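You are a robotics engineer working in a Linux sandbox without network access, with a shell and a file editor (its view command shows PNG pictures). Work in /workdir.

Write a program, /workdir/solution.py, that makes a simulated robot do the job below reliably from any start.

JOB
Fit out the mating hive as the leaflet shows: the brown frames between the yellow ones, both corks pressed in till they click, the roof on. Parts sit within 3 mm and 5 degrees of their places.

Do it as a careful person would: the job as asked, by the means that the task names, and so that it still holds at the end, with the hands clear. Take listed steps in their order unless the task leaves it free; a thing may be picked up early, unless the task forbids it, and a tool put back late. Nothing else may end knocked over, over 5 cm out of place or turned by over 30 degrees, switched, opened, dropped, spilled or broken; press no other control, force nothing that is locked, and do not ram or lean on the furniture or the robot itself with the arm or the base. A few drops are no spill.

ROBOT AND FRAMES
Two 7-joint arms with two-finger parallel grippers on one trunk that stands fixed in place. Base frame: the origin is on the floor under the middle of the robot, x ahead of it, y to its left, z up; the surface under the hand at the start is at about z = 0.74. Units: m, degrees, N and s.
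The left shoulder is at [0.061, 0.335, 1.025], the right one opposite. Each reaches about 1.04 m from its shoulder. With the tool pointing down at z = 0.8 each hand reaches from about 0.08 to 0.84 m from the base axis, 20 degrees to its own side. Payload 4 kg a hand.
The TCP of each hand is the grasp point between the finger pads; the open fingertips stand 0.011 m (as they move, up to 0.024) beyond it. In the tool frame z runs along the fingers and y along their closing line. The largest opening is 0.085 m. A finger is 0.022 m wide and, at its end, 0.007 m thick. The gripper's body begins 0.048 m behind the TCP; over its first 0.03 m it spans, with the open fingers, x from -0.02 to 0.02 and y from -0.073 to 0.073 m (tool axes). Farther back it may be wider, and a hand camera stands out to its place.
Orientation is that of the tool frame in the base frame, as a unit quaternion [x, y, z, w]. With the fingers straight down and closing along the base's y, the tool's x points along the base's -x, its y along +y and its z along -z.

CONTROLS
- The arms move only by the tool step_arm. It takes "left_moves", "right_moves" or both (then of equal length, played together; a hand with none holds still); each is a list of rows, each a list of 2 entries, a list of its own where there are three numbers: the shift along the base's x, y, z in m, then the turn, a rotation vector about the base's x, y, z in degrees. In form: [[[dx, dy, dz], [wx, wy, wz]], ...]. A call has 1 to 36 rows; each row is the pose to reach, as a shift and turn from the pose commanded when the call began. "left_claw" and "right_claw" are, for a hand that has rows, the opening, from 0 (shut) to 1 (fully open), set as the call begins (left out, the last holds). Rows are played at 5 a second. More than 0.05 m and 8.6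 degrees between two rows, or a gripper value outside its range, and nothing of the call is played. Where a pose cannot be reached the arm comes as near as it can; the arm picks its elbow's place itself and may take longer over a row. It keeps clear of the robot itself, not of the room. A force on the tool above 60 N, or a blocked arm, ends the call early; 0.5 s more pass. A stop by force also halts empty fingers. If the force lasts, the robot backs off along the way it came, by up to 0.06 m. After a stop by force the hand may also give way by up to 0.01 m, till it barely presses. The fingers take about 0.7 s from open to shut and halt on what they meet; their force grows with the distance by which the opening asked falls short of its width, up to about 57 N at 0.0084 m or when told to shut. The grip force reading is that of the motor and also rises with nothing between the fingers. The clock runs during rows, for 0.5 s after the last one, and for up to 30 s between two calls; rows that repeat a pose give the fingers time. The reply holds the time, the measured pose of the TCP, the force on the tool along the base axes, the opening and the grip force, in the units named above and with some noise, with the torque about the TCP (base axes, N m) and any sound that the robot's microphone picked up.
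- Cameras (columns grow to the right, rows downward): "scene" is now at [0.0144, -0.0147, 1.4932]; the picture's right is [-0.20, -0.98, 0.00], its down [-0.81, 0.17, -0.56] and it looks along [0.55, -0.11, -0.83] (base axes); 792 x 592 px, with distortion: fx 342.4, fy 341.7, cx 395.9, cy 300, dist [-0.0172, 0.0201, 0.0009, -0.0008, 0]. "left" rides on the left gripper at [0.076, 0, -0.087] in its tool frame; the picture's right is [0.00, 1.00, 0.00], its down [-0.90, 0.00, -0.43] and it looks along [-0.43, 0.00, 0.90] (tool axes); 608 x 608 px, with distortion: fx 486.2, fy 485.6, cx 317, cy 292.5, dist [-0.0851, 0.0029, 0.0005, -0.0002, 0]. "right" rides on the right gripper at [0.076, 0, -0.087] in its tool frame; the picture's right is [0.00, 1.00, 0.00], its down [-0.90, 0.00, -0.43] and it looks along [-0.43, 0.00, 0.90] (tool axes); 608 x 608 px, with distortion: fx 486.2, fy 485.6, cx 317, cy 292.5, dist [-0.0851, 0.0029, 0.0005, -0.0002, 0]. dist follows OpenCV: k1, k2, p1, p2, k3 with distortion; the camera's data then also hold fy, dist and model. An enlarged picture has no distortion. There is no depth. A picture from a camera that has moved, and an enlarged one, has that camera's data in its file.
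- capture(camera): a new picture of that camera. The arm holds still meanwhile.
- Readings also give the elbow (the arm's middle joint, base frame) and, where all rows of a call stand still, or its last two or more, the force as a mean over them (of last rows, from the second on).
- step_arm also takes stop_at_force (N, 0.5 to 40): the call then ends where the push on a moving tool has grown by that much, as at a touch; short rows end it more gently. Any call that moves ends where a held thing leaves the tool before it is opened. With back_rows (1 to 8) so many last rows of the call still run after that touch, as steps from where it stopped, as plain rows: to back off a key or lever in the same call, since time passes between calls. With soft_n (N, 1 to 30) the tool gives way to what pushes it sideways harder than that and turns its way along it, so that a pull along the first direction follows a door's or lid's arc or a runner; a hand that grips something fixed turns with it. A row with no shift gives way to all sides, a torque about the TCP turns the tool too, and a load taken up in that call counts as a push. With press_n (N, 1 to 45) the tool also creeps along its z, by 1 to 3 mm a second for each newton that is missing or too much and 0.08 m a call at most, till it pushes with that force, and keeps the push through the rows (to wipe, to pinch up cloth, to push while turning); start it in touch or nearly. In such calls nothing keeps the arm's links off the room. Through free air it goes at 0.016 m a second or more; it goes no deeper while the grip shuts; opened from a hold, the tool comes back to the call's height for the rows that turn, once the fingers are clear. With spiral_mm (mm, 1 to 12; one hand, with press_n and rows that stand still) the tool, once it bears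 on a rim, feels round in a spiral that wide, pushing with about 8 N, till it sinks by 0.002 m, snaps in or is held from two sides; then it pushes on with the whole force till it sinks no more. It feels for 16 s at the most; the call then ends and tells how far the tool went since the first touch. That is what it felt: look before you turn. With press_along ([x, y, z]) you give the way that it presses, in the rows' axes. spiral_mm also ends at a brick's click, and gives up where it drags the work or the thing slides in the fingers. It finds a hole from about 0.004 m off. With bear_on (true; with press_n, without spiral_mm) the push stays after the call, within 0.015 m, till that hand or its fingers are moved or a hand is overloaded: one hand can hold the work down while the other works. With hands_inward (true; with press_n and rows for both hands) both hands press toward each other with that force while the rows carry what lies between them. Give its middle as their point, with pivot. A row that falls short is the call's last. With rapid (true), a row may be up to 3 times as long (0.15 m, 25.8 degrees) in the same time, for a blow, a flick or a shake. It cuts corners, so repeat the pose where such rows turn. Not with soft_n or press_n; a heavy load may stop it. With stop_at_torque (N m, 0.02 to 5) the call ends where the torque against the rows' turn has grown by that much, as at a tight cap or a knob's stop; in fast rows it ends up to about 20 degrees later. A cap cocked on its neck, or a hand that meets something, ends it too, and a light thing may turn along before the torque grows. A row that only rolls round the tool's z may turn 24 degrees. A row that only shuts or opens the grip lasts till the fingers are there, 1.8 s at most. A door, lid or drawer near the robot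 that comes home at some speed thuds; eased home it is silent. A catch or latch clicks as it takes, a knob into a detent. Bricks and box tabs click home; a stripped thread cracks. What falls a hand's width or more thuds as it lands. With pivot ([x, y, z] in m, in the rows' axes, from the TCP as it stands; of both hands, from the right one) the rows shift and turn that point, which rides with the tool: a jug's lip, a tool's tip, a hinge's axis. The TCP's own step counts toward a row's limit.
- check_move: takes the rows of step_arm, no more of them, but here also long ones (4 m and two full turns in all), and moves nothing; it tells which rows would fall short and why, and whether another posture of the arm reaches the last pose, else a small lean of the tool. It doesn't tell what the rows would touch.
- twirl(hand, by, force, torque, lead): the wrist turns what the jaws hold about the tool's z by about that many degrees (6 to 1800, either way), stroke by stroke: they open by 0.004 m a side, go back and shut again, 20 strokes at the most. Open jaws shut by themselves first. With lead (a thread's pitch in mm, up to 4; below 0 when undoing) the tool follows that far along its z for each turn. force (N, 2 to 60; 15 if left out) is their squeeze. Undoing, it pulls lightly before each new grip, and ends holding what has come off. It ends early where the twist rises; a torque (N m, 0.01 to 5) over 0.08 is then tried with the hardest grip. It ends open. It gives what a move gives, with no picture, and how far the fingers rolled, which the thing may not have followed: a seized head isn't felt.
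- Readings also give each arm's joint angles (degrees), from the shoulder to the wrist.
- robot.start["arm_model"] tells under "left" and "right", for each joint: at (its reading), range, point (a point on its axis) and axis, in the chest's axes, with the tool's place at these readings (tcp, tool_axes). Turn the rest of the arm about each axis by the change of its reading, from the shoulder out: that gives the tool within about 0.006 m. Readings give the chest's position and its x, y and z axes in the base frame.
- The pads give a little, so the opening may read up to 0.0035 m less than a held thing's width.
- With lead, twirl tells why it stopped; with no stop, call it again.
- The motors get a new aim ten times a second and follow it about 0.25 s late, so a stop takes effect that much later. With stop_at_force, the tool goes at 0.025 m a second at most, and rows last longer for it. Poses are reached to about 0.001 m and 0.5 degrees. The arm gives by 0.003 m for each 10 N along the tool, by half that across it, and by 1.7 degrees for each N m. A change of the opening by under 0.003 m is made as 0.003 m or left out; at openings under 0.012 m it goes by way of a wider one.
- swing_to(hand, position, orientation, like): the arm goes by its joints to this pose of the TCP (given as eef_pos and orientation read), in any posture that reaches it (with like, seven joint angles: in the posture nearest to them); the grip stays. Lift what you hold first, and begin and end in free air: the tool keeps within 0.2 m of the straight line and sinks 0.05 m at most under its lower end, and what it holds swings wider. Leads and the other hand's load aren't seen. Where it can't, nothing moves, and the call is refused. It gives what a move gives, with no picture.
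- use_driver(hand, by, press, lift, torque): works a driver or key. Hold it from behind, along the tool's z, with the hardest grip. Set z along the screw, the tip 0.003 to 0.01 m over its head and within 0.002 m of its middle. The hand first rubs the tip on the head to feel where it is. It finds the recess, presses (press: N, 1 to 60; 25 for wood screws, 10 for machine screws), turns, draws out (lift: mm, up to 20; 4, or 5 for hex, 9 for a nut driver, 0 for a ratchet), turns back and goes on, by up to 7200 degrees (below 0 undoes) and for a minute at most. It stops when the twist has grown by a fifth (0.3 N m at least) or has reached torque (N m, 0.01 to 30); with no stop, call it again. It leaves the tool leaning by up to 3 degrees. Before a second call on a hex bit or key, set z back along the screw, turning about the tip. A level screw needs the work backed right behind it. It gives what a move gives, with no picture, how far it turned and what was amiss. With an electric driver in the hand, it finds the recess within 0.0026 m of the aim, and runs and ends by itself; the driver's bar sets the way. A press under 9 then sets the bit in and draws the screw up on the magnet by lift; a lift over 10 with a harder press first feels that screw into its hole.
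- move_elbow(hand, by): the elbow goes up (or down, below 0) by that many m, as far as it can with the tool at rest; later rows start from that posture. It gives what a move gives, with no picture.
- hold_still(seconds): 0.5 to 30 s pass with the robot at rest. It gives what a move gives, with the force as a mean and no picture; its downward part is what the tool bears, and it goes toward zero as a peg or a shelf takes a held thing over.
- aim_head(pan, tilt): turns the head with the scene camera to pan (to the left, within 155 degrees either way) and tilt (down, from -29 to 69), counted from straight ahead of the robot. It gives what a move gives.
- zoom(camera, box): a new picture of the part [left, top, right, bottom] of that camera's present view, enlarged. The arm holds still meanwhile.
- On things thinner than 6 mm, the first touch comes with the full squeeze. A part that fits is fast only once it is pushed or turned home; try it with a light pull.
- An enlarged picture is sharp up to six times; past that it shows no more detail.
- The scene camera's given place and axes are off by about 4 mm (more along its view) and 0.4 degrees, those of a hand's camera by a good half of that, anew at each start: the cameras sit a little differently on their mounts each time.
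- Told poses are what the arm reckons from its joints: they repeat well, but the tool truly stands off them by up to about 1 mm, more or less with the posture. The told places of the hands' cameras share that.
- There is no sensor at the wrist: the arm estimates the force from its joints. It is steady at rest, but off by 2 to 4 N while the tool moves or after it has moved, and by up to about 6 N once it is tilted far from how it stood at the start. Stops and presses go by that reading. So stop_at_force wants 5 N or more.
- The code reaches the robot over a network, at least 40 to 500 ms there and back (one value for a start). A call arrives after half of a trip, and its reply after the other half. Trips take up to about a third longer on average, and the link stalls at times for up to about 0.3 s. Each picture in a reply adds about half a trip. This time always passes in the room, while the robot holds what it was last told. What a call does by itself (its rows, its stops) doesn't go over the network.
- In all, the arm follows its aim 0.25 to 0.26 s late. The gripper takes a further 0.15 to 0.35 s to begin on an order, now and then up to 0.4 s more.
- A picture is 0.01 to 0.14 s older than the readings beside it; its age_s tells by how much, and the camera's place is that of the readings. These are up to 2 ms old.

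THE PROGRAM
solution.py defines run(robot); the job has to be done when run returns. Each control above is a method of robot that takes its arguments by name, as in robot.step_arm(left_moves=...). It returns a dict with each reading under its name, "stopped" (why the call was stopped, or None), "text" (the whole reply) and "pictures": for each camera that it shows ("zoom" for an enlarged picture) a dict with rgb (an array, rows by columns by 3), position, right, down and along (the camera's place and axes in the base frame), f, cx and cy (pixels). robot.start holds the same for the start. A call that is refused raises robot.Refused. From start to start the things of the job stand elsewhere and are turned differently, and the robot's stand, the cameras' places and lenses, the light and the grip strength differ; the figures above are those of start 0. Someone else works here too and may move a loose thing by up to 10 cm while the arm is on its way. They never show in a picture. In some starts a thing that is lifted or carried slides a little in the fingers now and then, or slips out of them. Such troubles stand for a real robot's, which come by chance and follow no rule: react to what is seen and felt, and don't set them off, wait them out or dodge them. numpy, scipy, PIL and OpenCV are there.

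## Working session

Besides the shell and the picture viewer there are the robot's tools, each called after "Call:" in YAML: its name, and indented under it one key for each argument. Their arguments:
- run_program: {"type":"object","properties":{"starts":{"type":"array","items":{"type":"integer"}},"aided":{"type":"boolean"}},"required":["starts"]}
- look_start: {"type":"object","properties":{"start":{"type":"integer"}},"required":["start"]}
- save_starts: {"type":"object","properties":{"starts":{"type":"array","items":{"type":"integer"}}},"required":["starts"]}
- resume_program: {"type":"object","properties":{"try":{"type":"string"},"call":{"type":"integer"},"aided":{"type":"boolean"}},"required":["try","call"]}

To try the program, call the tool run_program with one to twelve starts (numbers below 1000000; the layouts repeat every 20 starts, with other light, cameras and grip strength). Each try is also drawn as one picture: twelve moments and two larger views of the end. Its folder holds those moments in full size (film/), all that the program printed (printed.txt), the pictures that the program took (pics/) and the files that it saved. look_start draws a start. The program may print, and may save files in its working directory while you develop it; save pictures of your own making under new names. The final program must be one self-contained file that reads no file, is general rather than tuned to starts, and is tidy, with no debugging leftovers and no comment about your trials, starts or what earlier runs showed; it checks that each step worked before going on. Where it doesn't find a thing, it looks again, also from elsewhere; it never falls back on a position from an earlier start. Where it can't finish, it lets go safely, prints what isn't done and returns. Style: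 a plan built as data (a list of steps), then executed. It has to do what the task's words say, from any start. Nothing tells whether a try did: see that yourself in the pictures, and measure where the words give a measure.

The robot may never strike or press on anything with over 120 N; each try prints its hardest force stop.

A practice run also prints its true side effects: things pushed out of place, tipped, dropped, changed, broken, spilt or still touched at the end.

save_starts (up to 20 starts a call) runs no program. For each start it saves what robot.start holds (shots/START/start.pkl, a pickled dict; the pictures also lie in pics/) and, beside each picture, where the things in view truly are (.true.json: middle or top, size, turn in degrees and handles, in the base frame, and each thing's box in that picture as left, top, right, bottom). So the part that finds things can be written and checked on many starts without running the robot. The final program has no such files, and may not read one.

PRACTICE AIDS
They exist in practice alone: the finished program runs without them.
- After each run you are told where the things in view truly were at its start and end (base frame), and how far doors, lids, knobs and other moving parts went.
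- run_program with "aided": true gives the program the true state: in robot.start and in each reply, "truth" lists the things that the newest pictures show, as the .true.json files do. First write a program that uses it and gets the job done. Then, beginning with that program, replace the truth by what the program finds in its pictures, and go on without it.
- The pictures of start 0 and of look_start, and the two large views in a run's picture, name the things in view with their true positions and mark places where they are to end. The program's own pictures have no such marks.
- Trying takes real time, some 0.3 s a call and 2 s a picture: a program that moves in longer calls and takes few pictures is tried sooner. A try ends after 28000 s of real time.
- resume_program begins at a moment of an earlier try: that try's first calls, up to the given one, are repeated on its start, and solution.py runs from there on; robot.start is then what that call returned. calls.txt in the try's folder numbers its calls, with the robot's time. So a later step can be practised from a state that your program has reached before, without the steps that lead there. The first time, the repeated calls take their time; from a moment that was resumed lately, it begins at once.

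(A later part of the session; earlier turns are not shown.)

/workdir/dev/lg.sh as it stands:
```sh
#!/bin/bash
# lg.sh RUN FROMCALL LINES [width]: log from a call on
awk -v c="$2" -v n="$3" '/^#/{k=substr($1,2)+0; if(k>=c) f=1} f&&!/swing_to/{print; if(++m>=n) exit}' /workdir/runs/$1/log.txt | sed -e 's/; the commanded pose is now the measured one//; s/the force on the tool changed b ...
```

View /tmp/show.png

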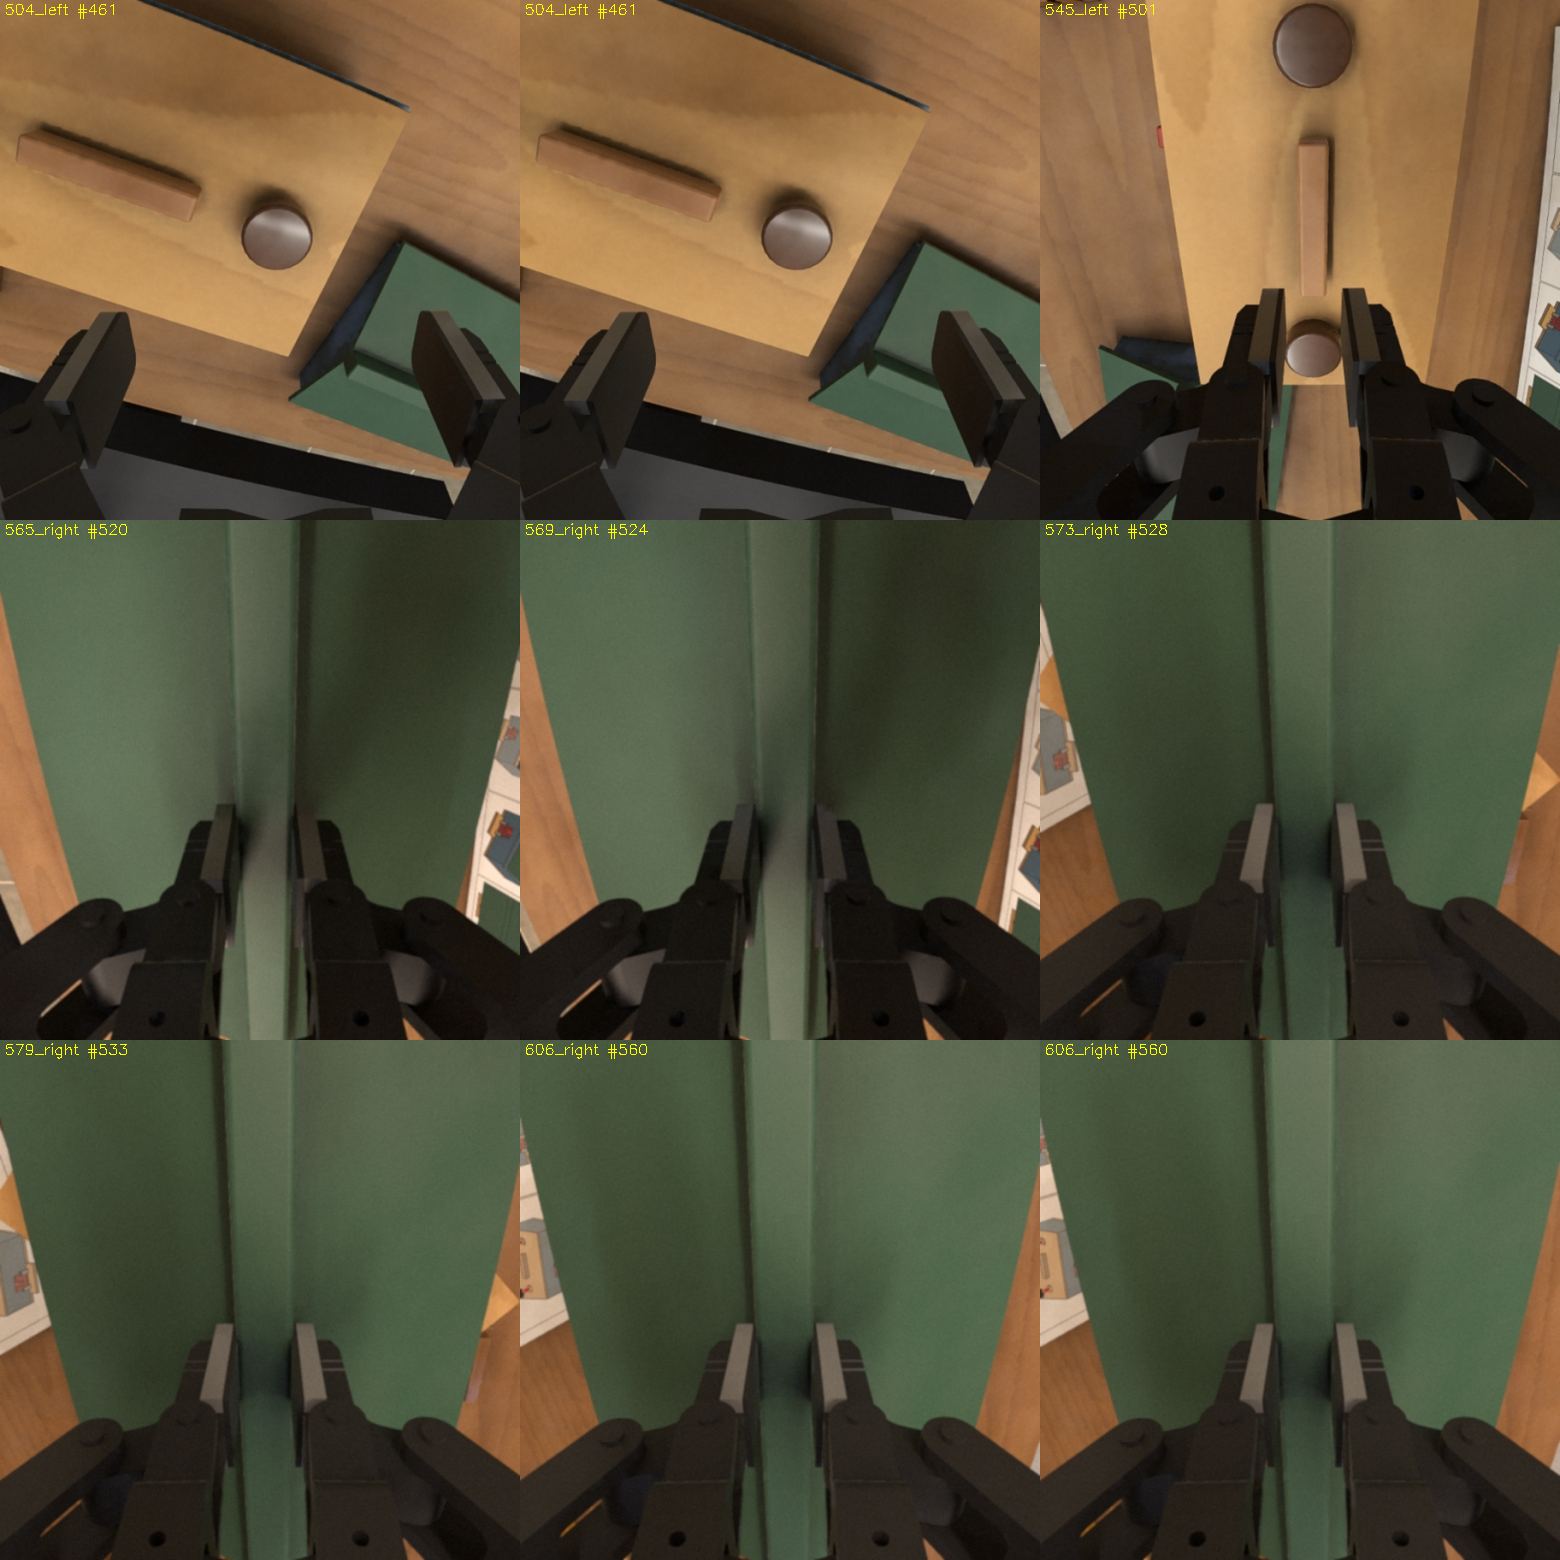

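```bash
cd /workdir && cat src/40_arm.py src/55_route.py
```

```text
# ---------------------------------------------------------------------------------------------
# The arms
# ---------------------------------------------------------------------------------------------

UPPER_ARM, FOREARM, WRIST_TO_TCP = 0.4208, 0.3143, 0.309
FULL_GAP = 0.085
MOST_ROWS = 36
CAMERA_IN_TOOL = shift(0.076, 0, -0.087) @ turn("y", -25.5) @ turn("z", 90)


class Trouble(Exception):
    """Something did not go as planned; the step may be tried again."""


def pointing_down(camera_side, tilt=0.0):
    """A tool pose whose camera lies toward the given heading; a tilt swings the fingers that way too."""
    return turn("z", camera_side) @ turn("x", 180) @ turn("y", tilt)


def raised(T, by):
    return shift(z=by) @ T


def lean(tool):
    """How far the fingers are from pointing straight down."""
    return np.degrees(np.arccos(np.clip(-tool[2, 2], -1, 1)))


class Hand:
    """One arm with its gripper."""

    def __init__(self, rig, name):
        self.rig, self.name = rig, name
        self.side = 1 if name == "left" else -1
        self.shoulder = np.array(rig.reading["chest position"]) + (0.06, 0.33 * self.side, 0)
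        self.home = shift(0.28, 0.55 * self.side, 1.12) @ pointing_down(20 * self.side)
        self.aim = self.pose
        self.grip = None

    def read(self, what):
        return np.array(self.rig.reading[f"{self.name}_{what}"], float)

    @property
    def pose(self):
        return pose(self.read("eef_pos"), Rotation.from_quat(self.read("orientation")).as_matrix())

    @property
    def gap(self):
        return float(self.read("finger_gap"))

    @property
    def force(self):
        return np.linalg.norm(self.read("wrist_force"))

    @property
    def holding(self):
        """Whether the fingers stand as far apart as the part that they took is wide."""
        return self.grip is not None and self.grip.spans(self.gap)

    @property
    def sag(self):
        """How far the elbow, whose place the arm picks itself, is below its highest place."""
        return self.shoulder[2] + UPPER_ARM * np.cos(np.radians(self.posture(self.pose)[0][1])) - self.read("elbow")[2]

    @property
    def tangled(self):
        """Whether the wrist is bent the wrong way, the elbow hangs down or a joint is at its stop."""
        joints = self.read("joint angles")
        return bool(joints[5] < 0 or self.sag > 0.3 or np.abs(joints).max() > 173)

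    def bodies(self):
        """Shapes and poses of the gripper and the arm, for working out what they hide."""
        T = self.pose
        joints = [self.shoulder, self.read("elbow"), T[:3, 3] - WRIST_TO_TCP * T[:3, 2]]
        links = [(link_shape(length), pose(a, Rotation.align_vectors([b - a], [UP])[0].as_matrix()))
                 for a, b, length in zip(joints, joints[1:], (UPPER_ARM, FOREARM))]
        return [(shape, T) for shape in gripper_shapes(round(self.gap / MM))] + links

    def posture(self, T):
        """The joint angles for a tool pose with the elbow straight up, and the wrist's distance from the shoulder."""
        wrist = T[:3, 3] - WRIST_TO_TCP * T[:3, 2] - self.shoulder
        span = np.linalg.norm(wrist)
        bent = np.clip(span, 0.2, UPPER_ARM + FOREARM - 1e-4)
        around = np.arctan2(wrist[1], wrist[0])
        upper = np.arccos(wrist[2] / span) - np.arccos((UPPER_ARM ** 2 + bent ** 2 - FOREARM ** 2) / (2 * UPPER_ARM * bent))
        elbow = np.pi - np.arccos((UPPER_ARM ** 2 + FOREARM ** 2 - bent ** 2) / (2 * UPPER_ARM * FOREARM))
        (c, s), (cf, sf) = ((np.cos(a), np.sin(a)) for a in (around, upper + elbow))
        R = np.array([[c * cf, s * cf, -sf], [-s, c, 0], [c * sf, s * sf, cf]]) @ T[:3, :3]
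        joints = np.degrees([-around, upper, 0, elbow, np.arctan2(R[1, 2], R[0, 2]),
                             np.arccos(np.clip(R[2, 2], -1, 1)), np.arctan2(-R[2, 1], R[2, 0])])
        joints[::2] *= self.side
        return joints, span

    def exertion(self, T):
        """For each of the arm's limits, a number that is zero where it begins to tell at a pose and one where it is met."""
        joints, span = self.posture(T)
        return np.array([(span - 0.64) / 0.078, (0.33 - span) / 0.068, (joints[5] - 100) / 13, (35 - joints[5]) / 22,
                         (abs(joints[6]) - 125) / 38, (abs(joints[4]) - 80) / 50, (joints[0] - 66) / 12])

    def strain(self, T):
        """A cost for coming near the arm's limits: zero when at ease, infinite when out of reach."""
        shares = self.exertion(T)
        return np.inf if shares.max() > 1 else float((np.maximum(shares, 0) ** 2).sum())

    def reaches(self, T):
        return self.exertion(T).max() < 1.13

    def line(self, start, goal, step=0.04, turn_step=8.0):
        """Poses along a straight line, turning the way round that the last joint allows."""
        def poses(count, roll):
            rotation = Rotation.from_matrix(start[:3, :3].T @ goal[:3, :3]).as_rotvec()
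            return [pose(start[:3, 3] + share * (goal - start)[:3, 3],
                         start[:3, :3] @ (Rotation.from_rotvec(share * rotation) * Rotation.from_rotvec(share * roll * UP)).as_matrix())
                    for share in np.linspace(0, 1, count + 1)]

        last_joint = [self.posture(T)[0][6] for T in poses(8, 0.0)]
        roll = self.side * np.radians(last_joint[-1] - np.unwrap(last_joint, period=360)[-1])
        trial = poses(12, roll)
        distance, angle = 12 * np.max([apart(a, b) for a, b in zip(trial, trial[1:])], axis=0)
        return poses(int(max(distance / step, angle / turn_step)) + 1, roll)[1:]

    def arc(self, start, goal):
        """Poses along which all joints turn evenly."""
        def tool(joints):
            around, upper, _, elbow, roll, bend, spin = joints * (-self.side, 1, 1, 1, self.side, 1, self.side)
            return (pose(self.shoulder) @ turn("z", around) @ turn("y", upper) @ shift(z=UPPER_ARM) @ turn("y", elbow)
                    @ shift(z=FOREARM) @ turn("z", roll) @ turn("y", bend) @ turn("z", spin + 180) @ shift(z=WRIST_TO_TCP))

        first, last = self.posture(start)[0], self.posture(goal)[0]
        return [tool(joints) for joints in np.linspace(first, last, int(np.abs(last - first).max() / 7) + 2)[1:-1]] + [goal]

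    def follow(self, poses, **options):
        """Pass through poses.  Gives the reply of the last call; a stopped call is the last.

        Rows count from the pose last commanded, so that is kept track of, and drawn toward the measured one.
        """
        for first in range(0, len(poses), MOST_ROWS):
            batch = poses[first:first + MOST_ROWS]
            rows = [[(T - self.aim)[:3, 3].tolist(),
                     Rotation.from_matrix(T[:3, :3] @ self.aim[:3, :3].T).as_rotvec(degrees=True).tolist()] for T in batch]
            reply = self.rig.call("step_arm", **{f"{self.name}_moves": rows}, **options)
            miss = twist(inverse(batch[-1]) @ self.pose)
            if reply["stopped"]:
                self.aim = self.pose
                break
            trust = 0.0 if self.force > 7 else 1.0 if np.linalg.norm(miss[:3]) > 5 * MM else 0.2
            self.aim = batch[-1] @ untwist(trust * miss)
        return reply

    def move(self, *goals, step=0.04):
        """Go through free air along straight lines; while the tool leans far, in stages with the elbow kept up."""
        stops = [self.aim, *goals]
        poses = [T for a, b in zip(stops, stops[1:]) for T in self.line(a, b, step)]
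        stage = 4 if max(map(lean, poses)) > 45 else len(poses)
        for first in range(0, len(poses), stage):
            if first and self.sag > 0.06:
                with suppress(Trouble):
                    self.rig.call("move_elbow", hand=self.name, by=float(min(self.sag, 0.4)))
            reply = self.follow(poses[first:first + stage])
            if reply["stopped"] or not is_near(self.pose, poses[:first + stage][-1], 0.01, 3):
                break
        if not reply["stopped"] and 2 * MM < apart(self.pose, goals[-1])[0] < 0.03:
            self.aim = self.pose
            reply = self.follow(self.line(self.aim, goals[-1], step))
        distance, angle = apart(self.pose, goals[-1])
        if reply["stopped"] or distance > 8 * MM or angle > 3:
            raise Trouble(f"the {self.name} hand did not get where it should ({reply['stopped'] or 'out of reach'})")

    def feel(self, *goals, force=8.0):
        """Go along straight lines, slowly near their ends, until something pushes back.  Tells whether it did."""
        poses = []
        for start, goal in zip((self.aim,) + goals, goals):
            line = self.line(start, goal, 1.5 * MM, 1.5)
            poses += [T for i, T in enumerate(line) if i < 8 or i >= len(line) - 6 or i % 3 == 0]
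        return bool(self.follow(poses, stop_at_force=force)["stopped"])

    def bear_down(self, poses, **options):
        """Pass through poses while pressing on what lies just under the fingertips."""
        self.follow(poses, press_n=14, press_along=[0, 0, -1], **options)
        self.aim = self.pose

    def lift(self, height):
        """Go straight up, gently at first."""
        gentle = raised(self.aim, min(height, 0.02))
        reply = self.follow(self.line(self.aim, gentle, 0.005) + self.line(gentle, raised(self.aim, height), 0.02))
        if reply["stopped"]:
            raise Trouble(f"the {self.name} hand was stopped on its way up ({reply['stopped']})")

    def set_gap(self, gap, bearing_down=False):
        claw = {f"{self.name}_claw": float(np.clip(gap / FULL_GAP, 0, 1))}
        if bearing_down:
            self.bear_down([self.aim] * 5)
            self.bear_down([self.aim] * 8, **claw)
        else:
            self.follow([self.aim], **claw)

    def swing_home(self):
        """Go to the resting pose by the joints, elbow up; a wrist that is bent the wrong way is stretched first."""
        stretched = shift(x=0.4) @ self.home @ turn("y", 62)
        for T in [stretched] * bool(self.read("joint angles")[5] < 0) + [self.home]:
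            self.rig.call("swing_to", hand=self.name, position=T[:3, 3].tolist(),
                          orientation=Rotation.from_matrix(T[:3, :3]).as_quat().tolist(), like=self.posture(T)[0].tolist())
            self.aim = self.pose


class Rig:
    """The robot: its latest readings, its hands and its cameras."""

    def __init__(self, robot):
        self.robot = robot
        self.reading = robot.start
        self.sounds = ""
        self.hands = [Hand(self, "left"), Hand(self, "right")]
        self.mounts = {name: Mount() for name in ("scene", "left", "right")}
        self.scene = View("scene", robot.start["pictures"]["scene"], self.mounts["scene"])

    def call(self, control, **arguments):
        try:
            reply = getattr(self.robot, control)(**arguments)
        except self.robot.Refused as refusal:
            raise Trouble(f"{control} was refused: {refusal}") from None
        self.sounds += str(reply.get("heard", ""))
        if "left_eef_pos" in reply:
            self.reading = reply
        return reply

    @property
    def clicked(self):
        return "snap" in self.sounds or "click" in self.sounds

    def capture(self, camera):
        self.call("hold_still", seconds=0.5)
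        return self.view(camera, self.call("capture", camera=camera)["pictures"][camera])

    def zoom(self, point, radius):
        """An enlarged scene picture that reaches `radius` above and below a point."""
        size = self.scene.size
        half = size / size[1] * radius * self.scene.focal[1] / apply(inverse(self.scene.pose), point)[2]
        half = np.clip(half, size / 12, size / 2)
        centre = np.clip(self.scene.project(np.array(point)), half, size - half)
        box = np.r_[centre - half, centre + half].round().astype(int).tolist()
        return self.view("scene", self.call("zoom", camera="scene", box=box)["pictures"]["zoom"])

    def view(self, camera, picture):
        view = View(camera, picture, self.mounts[camera])
        for hand in self.hands:
            view.blockers += hand.bodies()
            if hand.name == camera:
                view.told[:3, 3] = apply(hand.pose, CAMERA_IN_TOOL[:3, 3])
        return view


# ---------------------------------------------------------------------------------------------
# Choosing hands, grasps and ways
# ---------------------------------------------------------------------------------------------

CARRYING_HEIGHT = TABLE + 0.15
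HANDY_SPOT = np.array([0.4, 0.0])
MEETING_POINT = (0.42, 0.0, 1.04)
MEETING_TURNS = [turn("z", yaw) @ turn("y", pitch) for pitch in (0, -30, 30) for yaw in (0, 30, -30)]
DROPS = (2 * MM, 4 * MM, 6 * MM)
LETTING_GO = 4
SLIDE_LENGTHS, LEEWAY = (0.035, 0.07, 0.1), 0.04
STANDOFF = shift(z=-25 * MM)


@dataclass(eq=False)
class Option:
    """One hand and grasp for a part at one place.

    The hand comes down from `rise` above and goes the last bit along its fingers; in a snug place it goes straight
    up and down, and barely opens.  It treats the part as if it stood at `place @ alike`: turned so that it looks
    the same, or swivelled.
    """
    hand: Hand
    grasp: Grasp
    part: Thing
    place: np.ndarray
    alike: np.ndarray
    rise: float = 0.0
    obstacles: list = ()
    snug: bool = False
    swivel: float = 0.0
    drop: float = 0.0

    @property
    def tool(self):
        return self.place @ self.alike @ self.grasp.tool

    @property
    def hover(self):
        return self.tool if self.snug else self.tool @ STANDOFF

    @property
    def opening(self):
        """The gap (mm) with which the fingers come or go."""
        hold = self.grasp.hold
        return hold.width + (LETTING_GO if self.snug else hold.play + 0.55 * abs(self.swivel))

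    @property
    def in_hand(self):
        """The part's pose in the tool's frame once the fingers have shut."""
        return inverse(self.grasp.askew(np.clip(self.swivel, -8, 8)) @ self.grasp.tool)

    def spans(self, gap):
        """Whether shut fingers that stand so far apart have the part between them."""
        hold = self.grasp.hold
        return not hold.squeeze or -min(2.5, hold.squeeze / 2) < gap / MM - hold.width < 2.5 + min(abs(self.swivel), 12) / 2

    @property
    def discredit(self):
        """A cost for mishaps with the part at this place, the more so with the hand placed as it is here."""
        here = [mishap for mishap in self.part.mishaps if isinstance(mishap, Option)
                and np.linalg.norm(apply(mishap.place - self.place, self.part.shape.middle)) < 0.025]
        again = [mishap for mishap in here if mishap.hand is self.hand and is_near(mishap.tool, self.tool, 0.025, 25)]
        return (0 if self.snug else len(here)) + len(again) ** 2 / 2

    @cached_property
    def strain(self):
        tool = self.tool
        if lean(tool) > 72:
            return np.inf
        return (self.part.cost_of(self.grasp) + self.discredit + abs(self.swivel) / 15 + (max(lean(tool) - 15, 0) / 60) ** 2
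                + max(self.hand.strain(raised(tool, height)) for height in (0, self.rise)))

    @cached_property
    def crowding(self):
        """A cost for the lack of room round the hand; infinite where it would strike something."""
        def room(T, obstacles=self.obstacles):
            return clearance(gripper(T, self.opening), obstacles)

        def cost(tight, enough):
            return 1.5 * max(0.0, 1 - tight / enough) ** 2

        hand, itself = gripper(self.tool, self.opening), [(self.part.shape, self.place)]
        floor = TABLE + (2 if self.grasp.hold.squeeze == np.inf else -1) * MM
        if lowest(hand) < floor or lowest(hand[1:]) < TABLE + 6 * MM or clearance(hand[1:], itself) < 3 * MM:
            return np.inf
        tight = room(self.tool)
        if tight < 1 * MM and not self.snug:
            return np.inf
        above = min(room(raised(self.tool, height)) for height in (0.02, 0.05, 0.1))
        if not self.snug:
            above = min(above, *(room(raised(self.hover, height)) for height in (0.0, 0.04, 0.09)))
            if min(room(raised(self.hover, height), itself) for height in (0.015, 0.04, 0.07)) < 1 * MM:
                return np.inf
        tight = min(above, tight)
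        if not self.snug or tight > 1 * MM:
            return cost(tight, 10 * MM) if tight > 1 * MM else np.inf
        self.drop = next((drop for drop in DROPS if room(raised(self.tool, drop)) > 0), DROPS[-1])
        tight = min(above, room(raised(self.tool, self.drop)))
        return self.drop / (8 * MM) + cost(tight, 3 * MM) if tight > -1.5 * MM else np.inf


@dataclass(eq=False)
class Carry:
    """One hand and grasp for a part in free air.  It counts as crowded unless it leads onward."""
    hand: Hand
    grasp: Grasp
    strain: float = 0.0
    onward: callable = bool

    @cached_property
    def crowding(self):
        return 0.0 if self.onward(self) else np.inf


def options(part, place, hands, obstacles, grasps, rise=None, snug=False):
    """The ways to take a part from a pose or, given a rise, to put it there."""
    taking = rise is None
    rise = max(0.1, CARRYING_HEIGHT - lowest([(part.shape, place)])) if taking else rise
    found = [Option(hand, grasp, part, place, alike @ grasp.askew(swivel) if swivel else alike, rise, obstacles, snug, swivel)
             for hand, grasp, alike in itertools.product(hands, grasps, part.kind.turns)
             for swivel in (grasp.hold.swivels if taking else (0,))]
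    return [option for option in found if option.strain < np.inf]


@dataclass(order=True)
class Route:
    """How a part is taken or is held, and what is done with it next."""
    cost: float = 20.0
    first: object = field(default=None, compare=False)
    then: object = field(default=None, compare=False)


def cheapest(firsts, thens, toll, to_beat, handing_over=False):
    """The best route from one of the first options to one of the others.  Room is worked out only where it may matter."""
    firsts, thens = (sorted(some, key=lambda option: option.strain) for some in (firsts, thens))
    for first in firsts:
        for then in thens:
            cost = toll + first.strain + then.strain
            if cost >= to_beat.cost:
                break
            if handing_over:
                suits = first.hand is not then.hand and first.grasp.tool[:3, 2] @ then.grasp.tool[:3, 2] < 0.6
            else:
                suits = first.hand is then.hand and first.grasp is then.grasp
            if not suits:
                continue
            if first.crowding == np.inf:
                break
            cost += first.crowding + then.crowding
            if handing_over and cost < to_beat.cost:
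                cost += awkwardness(first.hand, first.grasp, then.hand, then.grasp)
            to_beat = min(to_beat, Route(cost, first, then))
    return to_beat


def meeting(giver, held, taker, wanted, point):
    """The strain and the pose with which one hand offers a part to the other: both lean toward it, each from its side."""
    a, b = held.tool[:3, 2], wanted.tool[:3, 2]
    halfway = unit([a + b - 0.02 * held.tool[:3, 0], a - b])
    upright = pose(rotation=Rotation.align_vectors([(0, 0, -1), (0, -giver.side, 0)], halfway)[0].as_matrix())
    offers = []
    for number, variant in enumerate(MEETING_TURNS):
        T = pose(point) @ variant @ upright @ pose(-wanted.pinch[:3, 3])
        strain = giver.strain(T @ held.tool @ STANDOFF) + taker.strain(T @ wanted.tool @ STANDOFF)
        if strain < np.inf:
            strain += sum(max(hand.strain(T @ grasp.tool @ shift(z=-back)) for back in (0, 0.08))
                          for hand, grasp in ((giver, held), (taker, wanted)))
        offers.append((strain / 2 + 0.3 * np.sqrt(number), number, T))
    return min(offers)[::2]


@lru_cache(maxsize=None)
def awkwardness(giver, held, taker, wanted):
    """A cost for passing a part from one grasp to another; infinite where the hands would touch."""
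    room = min(clearance(gripper(held.tool, held.hold.width + held.hold.play * giving),
                         gripper(wanted.tool, wanted.hold.width + wanted.hold.play * (not giving))) for giving in (0, 1))
    if room < 1 * MM:
        return np.inf
    return meeting(giver, held, taker, wanted, MEETING_POINT)[0] + max(0.0, 1 - room / (8 * MM))


def meeting_place(giver, held, taker, wanted, part, obstacles):
    """Where a part changes hands: low, and over free table if the arms allow."""
    def cost(point):
        strain, T = meeting(giver, held, taker, wanted, point)
        bodies = [(part.shape, T)] + gripper(T @ held.tool, 60) + gripper(T @ wanted.tool, 60)
        if strain == np.inf or lowest(bodies) < TABLE + 0.05 or clearance(bodies, obstacles, fine=False) < 29 * MM:
            return np.inf, T
        below = min(shape.hull_distance(apply(inverse(U), [(*point[:2], TABLE + 0.01)]))[0] for shape, U in obstacles)
        return strain + 4 * (point[2] - TABLE) + 8 * max(0.0, 0.12 - below) + np.linalg.norm(point[:2] - part.middle[:2]), T

    points = itertools.product((0.38, 0.45, 0.52), (-0.16, -0.08, 0.0, 0.08, 0.16), (0.88, 0.96, 1.04, 1.1))
    least, T = min((cost(np.array(point)) for point in points), key=lambda offer: offer[0])
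    return T if least < np.inf else meeting(giver, held, taker, wanted, MEETING_POINT)[1]


def outside(area, point):
    """How far a point lies beyond the part of the table that is in use."""
    return (area[:, :2] @ point[:2] + area[:, 2]).max()


def free_spots(part, attitude, obstacles, area):
    """Poses on the table, well apart, at which there is room for a part in an attitude; the handiest first."""
    spots = [np.array((x, y)) for x in np.arange(0.26, 0.72, 0.02) for y in np.arange(-0.5, 0.5, 0.02)
             if outside(area, (x, y)) < 0.02]
    given = []
    for spot in sorted(spots, key=lambda spot: np.linalg.norm(spot - HANDY_SPOT) + np.linalg.norm(spot - part.middle[:2]) / 2):
        T = shift(*spot, TABLE) @ attitude
        if all(np.linalg.norm(spot - other) > 0.08 for other in given):
            if clearance([(part.shape, T)], obstacles, fine=False) > 22 * MM:
                given.append(spot)
                yield T


def route(part, hands, obstacles, area):
    """The best way to bring a part to its seat: by one hand, from hand to hand, or by way of the table.

    If there is none, it is at least taken out of its spot, to be laid down in a better one.
    """
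    def passes_on(carry):
        return cheapest([Carry(carry.hand, carry.grasp)], puts, 0.0, Route(5.0), handing_over=True).then

    kind = part.kind
    puts = options(part, part.seat.pose, hands, obstacles, kind.grasps, part.seat.way_in[0][2] * MM, snug=True)
    if part.held:
        takes = [Carry(part.carrier, part.carrier.grip.grasp)]
    else:
        takes = options(part, part.pose, hands, obstacles, kind.all_grasps)
    easiest = next((take for take in sorted(takes, key=lambda take: take.strain) if take.crowding < np.inf), None)
    if easiest is None:
        return Route()
    best = cheapest(takes, puts, 0.0, Route() if part.held else Route(18.0, easiest, easiest))
    best = cheapest(takes, puts, 3.0, best, handing_over=True)
    if kind.stands and best.cost > 3.5:
        stops = []
        for yaw in range(0, kind.symmetry or 1, 45):
            for spot in itertools.islice(free_spots(part, turn("z", yaw), obstacles, area), 4):
                if cheapest(options(part, spot, hands, obstacles, kind.grasps), puts, 0.0, Route(2.5)).then:
                    stops += options(part, spot, hands, obstacles, kind.all_grasps, 0.06)
        best = cheapest(takes, stops, 3.5, best)
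        best = cheapest(takes, stops, 7.0, best, handing_over=True)
    if best.cost > 7.0:
        carries = [Carry(hand, grasp, part.cost_of(grasp), passes_on) for hand in hands for grasp in kind.all_grasps]
        best = cheapest(takes, carries, 7.0, best, handing_over=True)
    return best


@dataclass
class Slide:
    """A move of a thing over the table: a shift, and a turn about its middle."""
    thing: Thing
    along: np.ndarray
    degrees: float = 0.0

    def motion(self, share=1.0):
        middle = self.thing.middle
        return pose(middle + share * self.along) @ turn("z", share * self.degrees) @ pose(-middle)

    def best_option(self, hands, obstacles, load):
        """The hand and grasp that suit this slide best, or None.  The load is what the thing bears."""
        def cost(option):
            if (option.place @ option.alike)[2, :3] @ unit(option.grasp.hold.toward) > -0.75 or option.crowding == np.inf:
                return np.inf
            tools = [self.motion(share) @ option.tool for share in np.linspace(0, 1, 7)]
            strain = max(option.hand.strain(T) for T in tools + [raised(tools[-1], 0.08)])
            if strain == np.inf or min(clearance(gripper(T, option.opening), obstacles) for T in tools[2::2]) < 5 * MM:
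                return np.inf
            return option.strain + option.crowding + strain

        thing = self.thing
        grasps = [grasp for hold in thing.kind.drags for grasp in hold.grasps()] or thing.kind.grasps
        offers = [(cost(option), option) for option in options(thing, thing.pose, hands, obstacles + load, grasps)]
        least, option = min(offers, key=lambda offer: offer[0], default=(np.inf, None))
        return option if least < 12 else None


def slides(part, things, farthest):
    """The slides that may let a hand get at a part, each with a cost: of the part itself, or of a neighbour."""
    if part.carrier is None and part.kind.drags:
        inward = heading(HANDY_SPOT - part.middle[:2])
        for length, degrees in itertools.product((0.0,) + SLIDE_LENGTHS + (0.16,), (0, 45, -45, 90, -90, 135, -135)):
            for turned in range(-135, 181, 45) if length else (0,) if degrees else ():
                cost = 20 * length + abs(degrees) / 90 + abs(turned) / 180
                yield cost, Slide(part, length * turn("z", inward + turned)[:3, 0], degrees)
    for thing in things:
        if thing.flat and thing.kind.holds and thing.shape.hull_distance(apply(inverse(thing.pose), part.middle[None]))[0] < 0.2:
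            for length, turned in itertools.product(SLIDE_LENGTHS, (0, 25, -25, 50, -50, 75, -75, 100, -100)):
                along = length * turn("z", heading(thing.middle - part.middle) + turned)[:3, 0]
                if thing.seat or np.linalg.norm(thing.slid + along) <= farthest:
                    yield 1 + 30 * length + abs(turned) / 200, Slide(thing, along)


def make_room(part, hands, things, laden, area, farthest):
    """The best slide after which a part has a route, with the option for making it."""
    best = Route()
    for toll, slide in sorted(slides(part, things, farthest), key=lambda offer: offer[0]):
        if best.cost < toll + 7:
            break
        thing = slide.thing
        if outside(area, thing.middle + slide.along) > max(0.02, outside(area, thing.middle)):
            continue
        rest = placed(other for other in things if thing not in other.stack)
        load = placed(other for other in things + [part] if thing in other.stack[1:])
        beside = rest + placed([part] if thing is not part else [])
        start, shape = thing.offset, laden(thing)
        end = settled(thing.shape, slide.motion() @ start)
        room = [clearance([(shape, T)], beside, fine=False) for T in [slide.motion(s) @ start for s in np.linspace(0, 1, 5)] + [end]]
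        if min(room[1:]) < min(room[0], 6 * MM) - 1 * MM or not (option := slide.best_option(hands, rest, load)):
            continue
        thing.offset = end
        cost = route(part, hands, placed(things), area).cost + toll + option.discredit
        thing.offset = start
        best = min(best, Route(cost, option, slide))
    return best


def way(hand, goal, load, obstacles):
    """Stops that lead to a goal: straight up, across at a height that clears everything, and straight down.

    The crossing is straight where the arm allows that.
    """
    def room(T):
        bodies = gripper(T, hand.gap / MM) + [(shape, T @ offset) for shape, offset in load]
        return min(lowest(bodies) - TABLE, clearance(bodies, obstacles, fine=False))

    def lifted(T, height):
        T = raised(T, max(0.0, height - T[2, 3]))
        inward = shift(*unit(np.r_[(hand.shoulder - T[:3, 3])[:2], 0]) * 0.02)
        for _ in range(6):
            T = inward @ T if hand.strain(T) == np.inf else T
        return T

    start = hand.aim
    for margin, height in itertools.product((20 * MM, 6 * MM), np.arange(min(start[2, 3], goal[2, 3]), 1.22, 0.03)):
        first, last = lifted(start, height), lifted(goal, height)
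        crossing, stops = hand.line(first, last, 0.03, 12), [last]
        if not all(map(hand.reaches, crossing)):
            crossing = stops = [raised(T, max(0.0, height - T[2, 3])) for T in hand.arc(first, last)]
        if hand.reaches(last) and all(room(T) > margin for T in [first] + crossing):
            return [first, *stops, goal]
    raise Trouble(f"no clear way for the {hand.name} hand")
```

```bash
cd /workdir && dev/lg.sh 029_start302 285 32 175 | grep -v "tol4"; for f in runs/029*/log.txt; do grep -A4 "snap" $f | grep "fit.*crown" | head -2 | sed 's/.*crown board/board/' | cut -c1-60 | tr '\n' ' '; echo; done
```

```text
#286 t555 R n1 d(0.0,0.0,0.0) claw=0.35 at(280,-550,1120) err(0.4,0.6,0.7) 0.0deg F(-1,-2,-3) gap30.2
#287 t559 R n15 d(409.8,240.4,-191.1)  at(690,-309,928) err(-0.1,0.7,-0.2) 0.3deg F(-2,-2,0) gap30.2 j(-21,58,-53,52,34,81,64)
   fit125 tol1.5 crown board 0.82 mv0.9/0.1 e(-0.2,-0.2,-0.3)/0.1
#290 t568 R n36 d(0.9,-0.1,-123.8) force=8.0 at(691,-310,805) err(0.4,-0.1,0.5) 0.3deg F(1,-3,1) gap30.2 j(-22,65,-50,62,38,67,62)
#291 t568 R n1 d(-0.1,0.0,-1.6) force=8.0 at(691,-310,804) err(0.2,0.2,1.1) 0.3deg F(1,-2,-1) gap30.2
   fit126 tol1.5 crown board 0.02 mv1.2/0.3 e(-99.0,-12.4,-0.0)/5.7
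PRINT crown board: the crown board is not where it was
#294 t572 R n8 d(0.0,0.0,110.7)  at(690,-309,914) err(-0.1,1.0,0.4) 0.2deg F(1,-2,1) gap30.2 j(-21,58,-52,54,33,79,64)
===== crown board cpu 50
#295 t576 R n15 d(-410.6,-240.3,205.9)  at(279,-549,1120) err(-0.7,0.7,0.3) 0.2deg F(0,-1,-4) gap30.2 j(-80,0,-35,92,0,87,25)
#298 t582 R n15 d(412.6,248.3,-9.6)  at(693,-301,1110) err(0.8,1.2,0.3) 0.3deg F(0,-2,-1) gap30.2 j(-17,36,-44,56,30,77,-16)
#299 t584 R n1 d(0.0,0.0,0.0) claw=1.0 at(693,-301,1111) err(0.4,0.6,0.3) 0.2deg F(0,-2,-1) gap85.3
   fit129 tol1.5 roof 0.63 mv1.1/0.0 e(0.2,0.5,0.2)/0.1
   search130 on_table crown board 0.79 (792,-292,752) yaw 75 up(-0.00,0.00,1.00) e(0.6,-0.7,-0.2)/-0.5 2.0s
   search130 on_table crown board 0.79 (792,-292,752) yaw 75 up(-0.00,0.00,1.00) e(0.6,-0.7,-0.2)/-0.5 1.7s
   search130 at crown board 0.79 (792,-292,752) yaw 75 up(-0.00,0.00,1.00) e(0.7,-0.7,-0.3)/-0.5 0.1s
#302 t591 R n8 d(72.8,-20.8,-143.5)  at(765,-322,967) err(-0.4,0.1,-0.1) 0.2deg F(-2,-2,-2) gap85.3 j(-30,59,-60,53,31,66,39)
   search131 on_table crown board 0.80 (791,-292,752) yaw 75 up(0.00,0.00,1.00) e(0.4,-0.6,-0.1)/-0.5 2.9s
   search131 at crown board 0.80 (791,-292,752) yaw 75 up(0.00,0.00,1.00) e(0.4,-0.6,-0.1)/-0.5 0.2s
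===== crown board cpu 58
  > take crown board right cost 2.4 (0, 0, 19) tilt 40 strain 1.6 crowd 0.0 drop 0 swivel 0
#305 t599 R n16 d(-485.3,-227.4,153.2)  at(279,-549,1120) err(-0.6,0.7,0.3) 0.3deg F(2,-3,-1) gap85.3 j(-100,1,-55,92,1,87,25)
#309 t605 R n1 d(0.0,0.0,0.0) claw=0.35 at(280,-550,1120) err(-0.4,-0.1,0.2) 0.1deg F(-1,-2,-2) gap29.9
#310 t610 R n17 d(503.7,230.7,-201.7)  at(783,-319,918) err(-0.3,0.3,-0.4) 0.5deg F(-0,-0,-0) gap29.9 j(-20,66,-19,33,-23,80,-90)
   fit132 tol1.5 crown board 0.80 mv0.7/0.1 e(-0.1,-0.3,-0.4)/-0.4
#313 t619 R n36 d(-0.5,0.1,-123.8) force=8.0 at(783,-319,794) err(-0.1,0.4,-0.1) 0.5deg F(1,-2,-2) gap29.9 j(-21,74,-19,39,-23,69,-82)
#314 t619 R n1 d(0.0,-0.1,-1.5) force=8.0 at(783,-319,793) err(0.1,0.3,0.1) 0.5deg F(0,-2,-2) gap29.9
   fit133 tol1.5 crown board 0.75 mv0.4/0.0 e(0.2,-0.6,-0.3)/-0.4
#317 t624 R n16 d(4.6,15.2,-19.1) force=8.0 at(788,-304,774) err(-0.1,0.1,-0.4) 0.1deg F(0,-2,1) gap29.9
#318 t626 R n1 d(0.0,0.0,0.0) claw=0.0 at(788,-304,774) err(-0.1,0.2,-0.4) 0.1deg F(-0,-1,1) gap14.0
#319 t628 R n7 d(0.0,0.0,40.0)  at(788,-304,814) err(0.0,0.0,0.1) 0.1deg F(-1,-2,-2) gap14.0
board 0.72 mv0.3/0.0 e(0.1,0.3,0.2)/0.5 | first cork 0.74 mv board 0.73 mv0.9/0.3 e(0.7,-1.1,0.1)/0.1 | second cork 0.73  
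board 0.78 mv0.5/0.0 e(-0.6,-0.0,0.1)/-0.3 | first cork 0.69 board 0.71 mv1.0/0.2 e(-0.3,0.9,-0.3)/0.5 | second cork 0.74 
board 0.73 mv0.9/0.3 e(-0.0,0.5,-0.6)/0.2 | first cork 0.74  board 0.68 mv2.2/0.2 e(0.8,-0.1,-0.3)/-0.1 | second cork 0.7 
board 0.76 mv3.5/0.1 e(0.1,0.1,-0.7)/0.4 | first cork 0.62 m board 0.76 mv0.1/0.0 e(0.4,0.4,0.1)/0.1 | second cork 0.72 m 
board 0.73 mv3.4/0.2 e(0.1,-0.5,0.1)/0.6 | first cork 0.69 m board 0.75 mv2.4/0.3 e(0.3,-0.3,-0.0)/0.6 | second cork 0.69 
board 0.79 mv3.9/0.2 e(-0.6,0.6,0.1)/-0.1 | first cork 0.71  board 0.78 mv0.7/0.2 e(-0.1,0.6,0.2)/-0.1 | second cork 0.72 
board 0.72 mv0.3/0.1 e(0.4,-0.6,-0.3)/-0.7 | first cork 0.72 board 0.76 mv0.4/0.1 e(-0.1,-0.8,0.2)/-0.4 | second cork 0.6 

board 0.72 mv0.9/0.1 e(0.8,0.9,-0.1)/0.5 | first cork 0.68 m board 0.75 mv0.5/0.1 e(-0.4,0.2,-0.2)/0.3 | second cork 0.66 
board 0.77 mv2.1/0.3 e(-0.2,0.2,-0.2)/0.1 | first cork 0.70  board 0.72 mv0.3/0.1 e(-0.3,0.8,0.0)/-0.0 | second cork 0.74 
```

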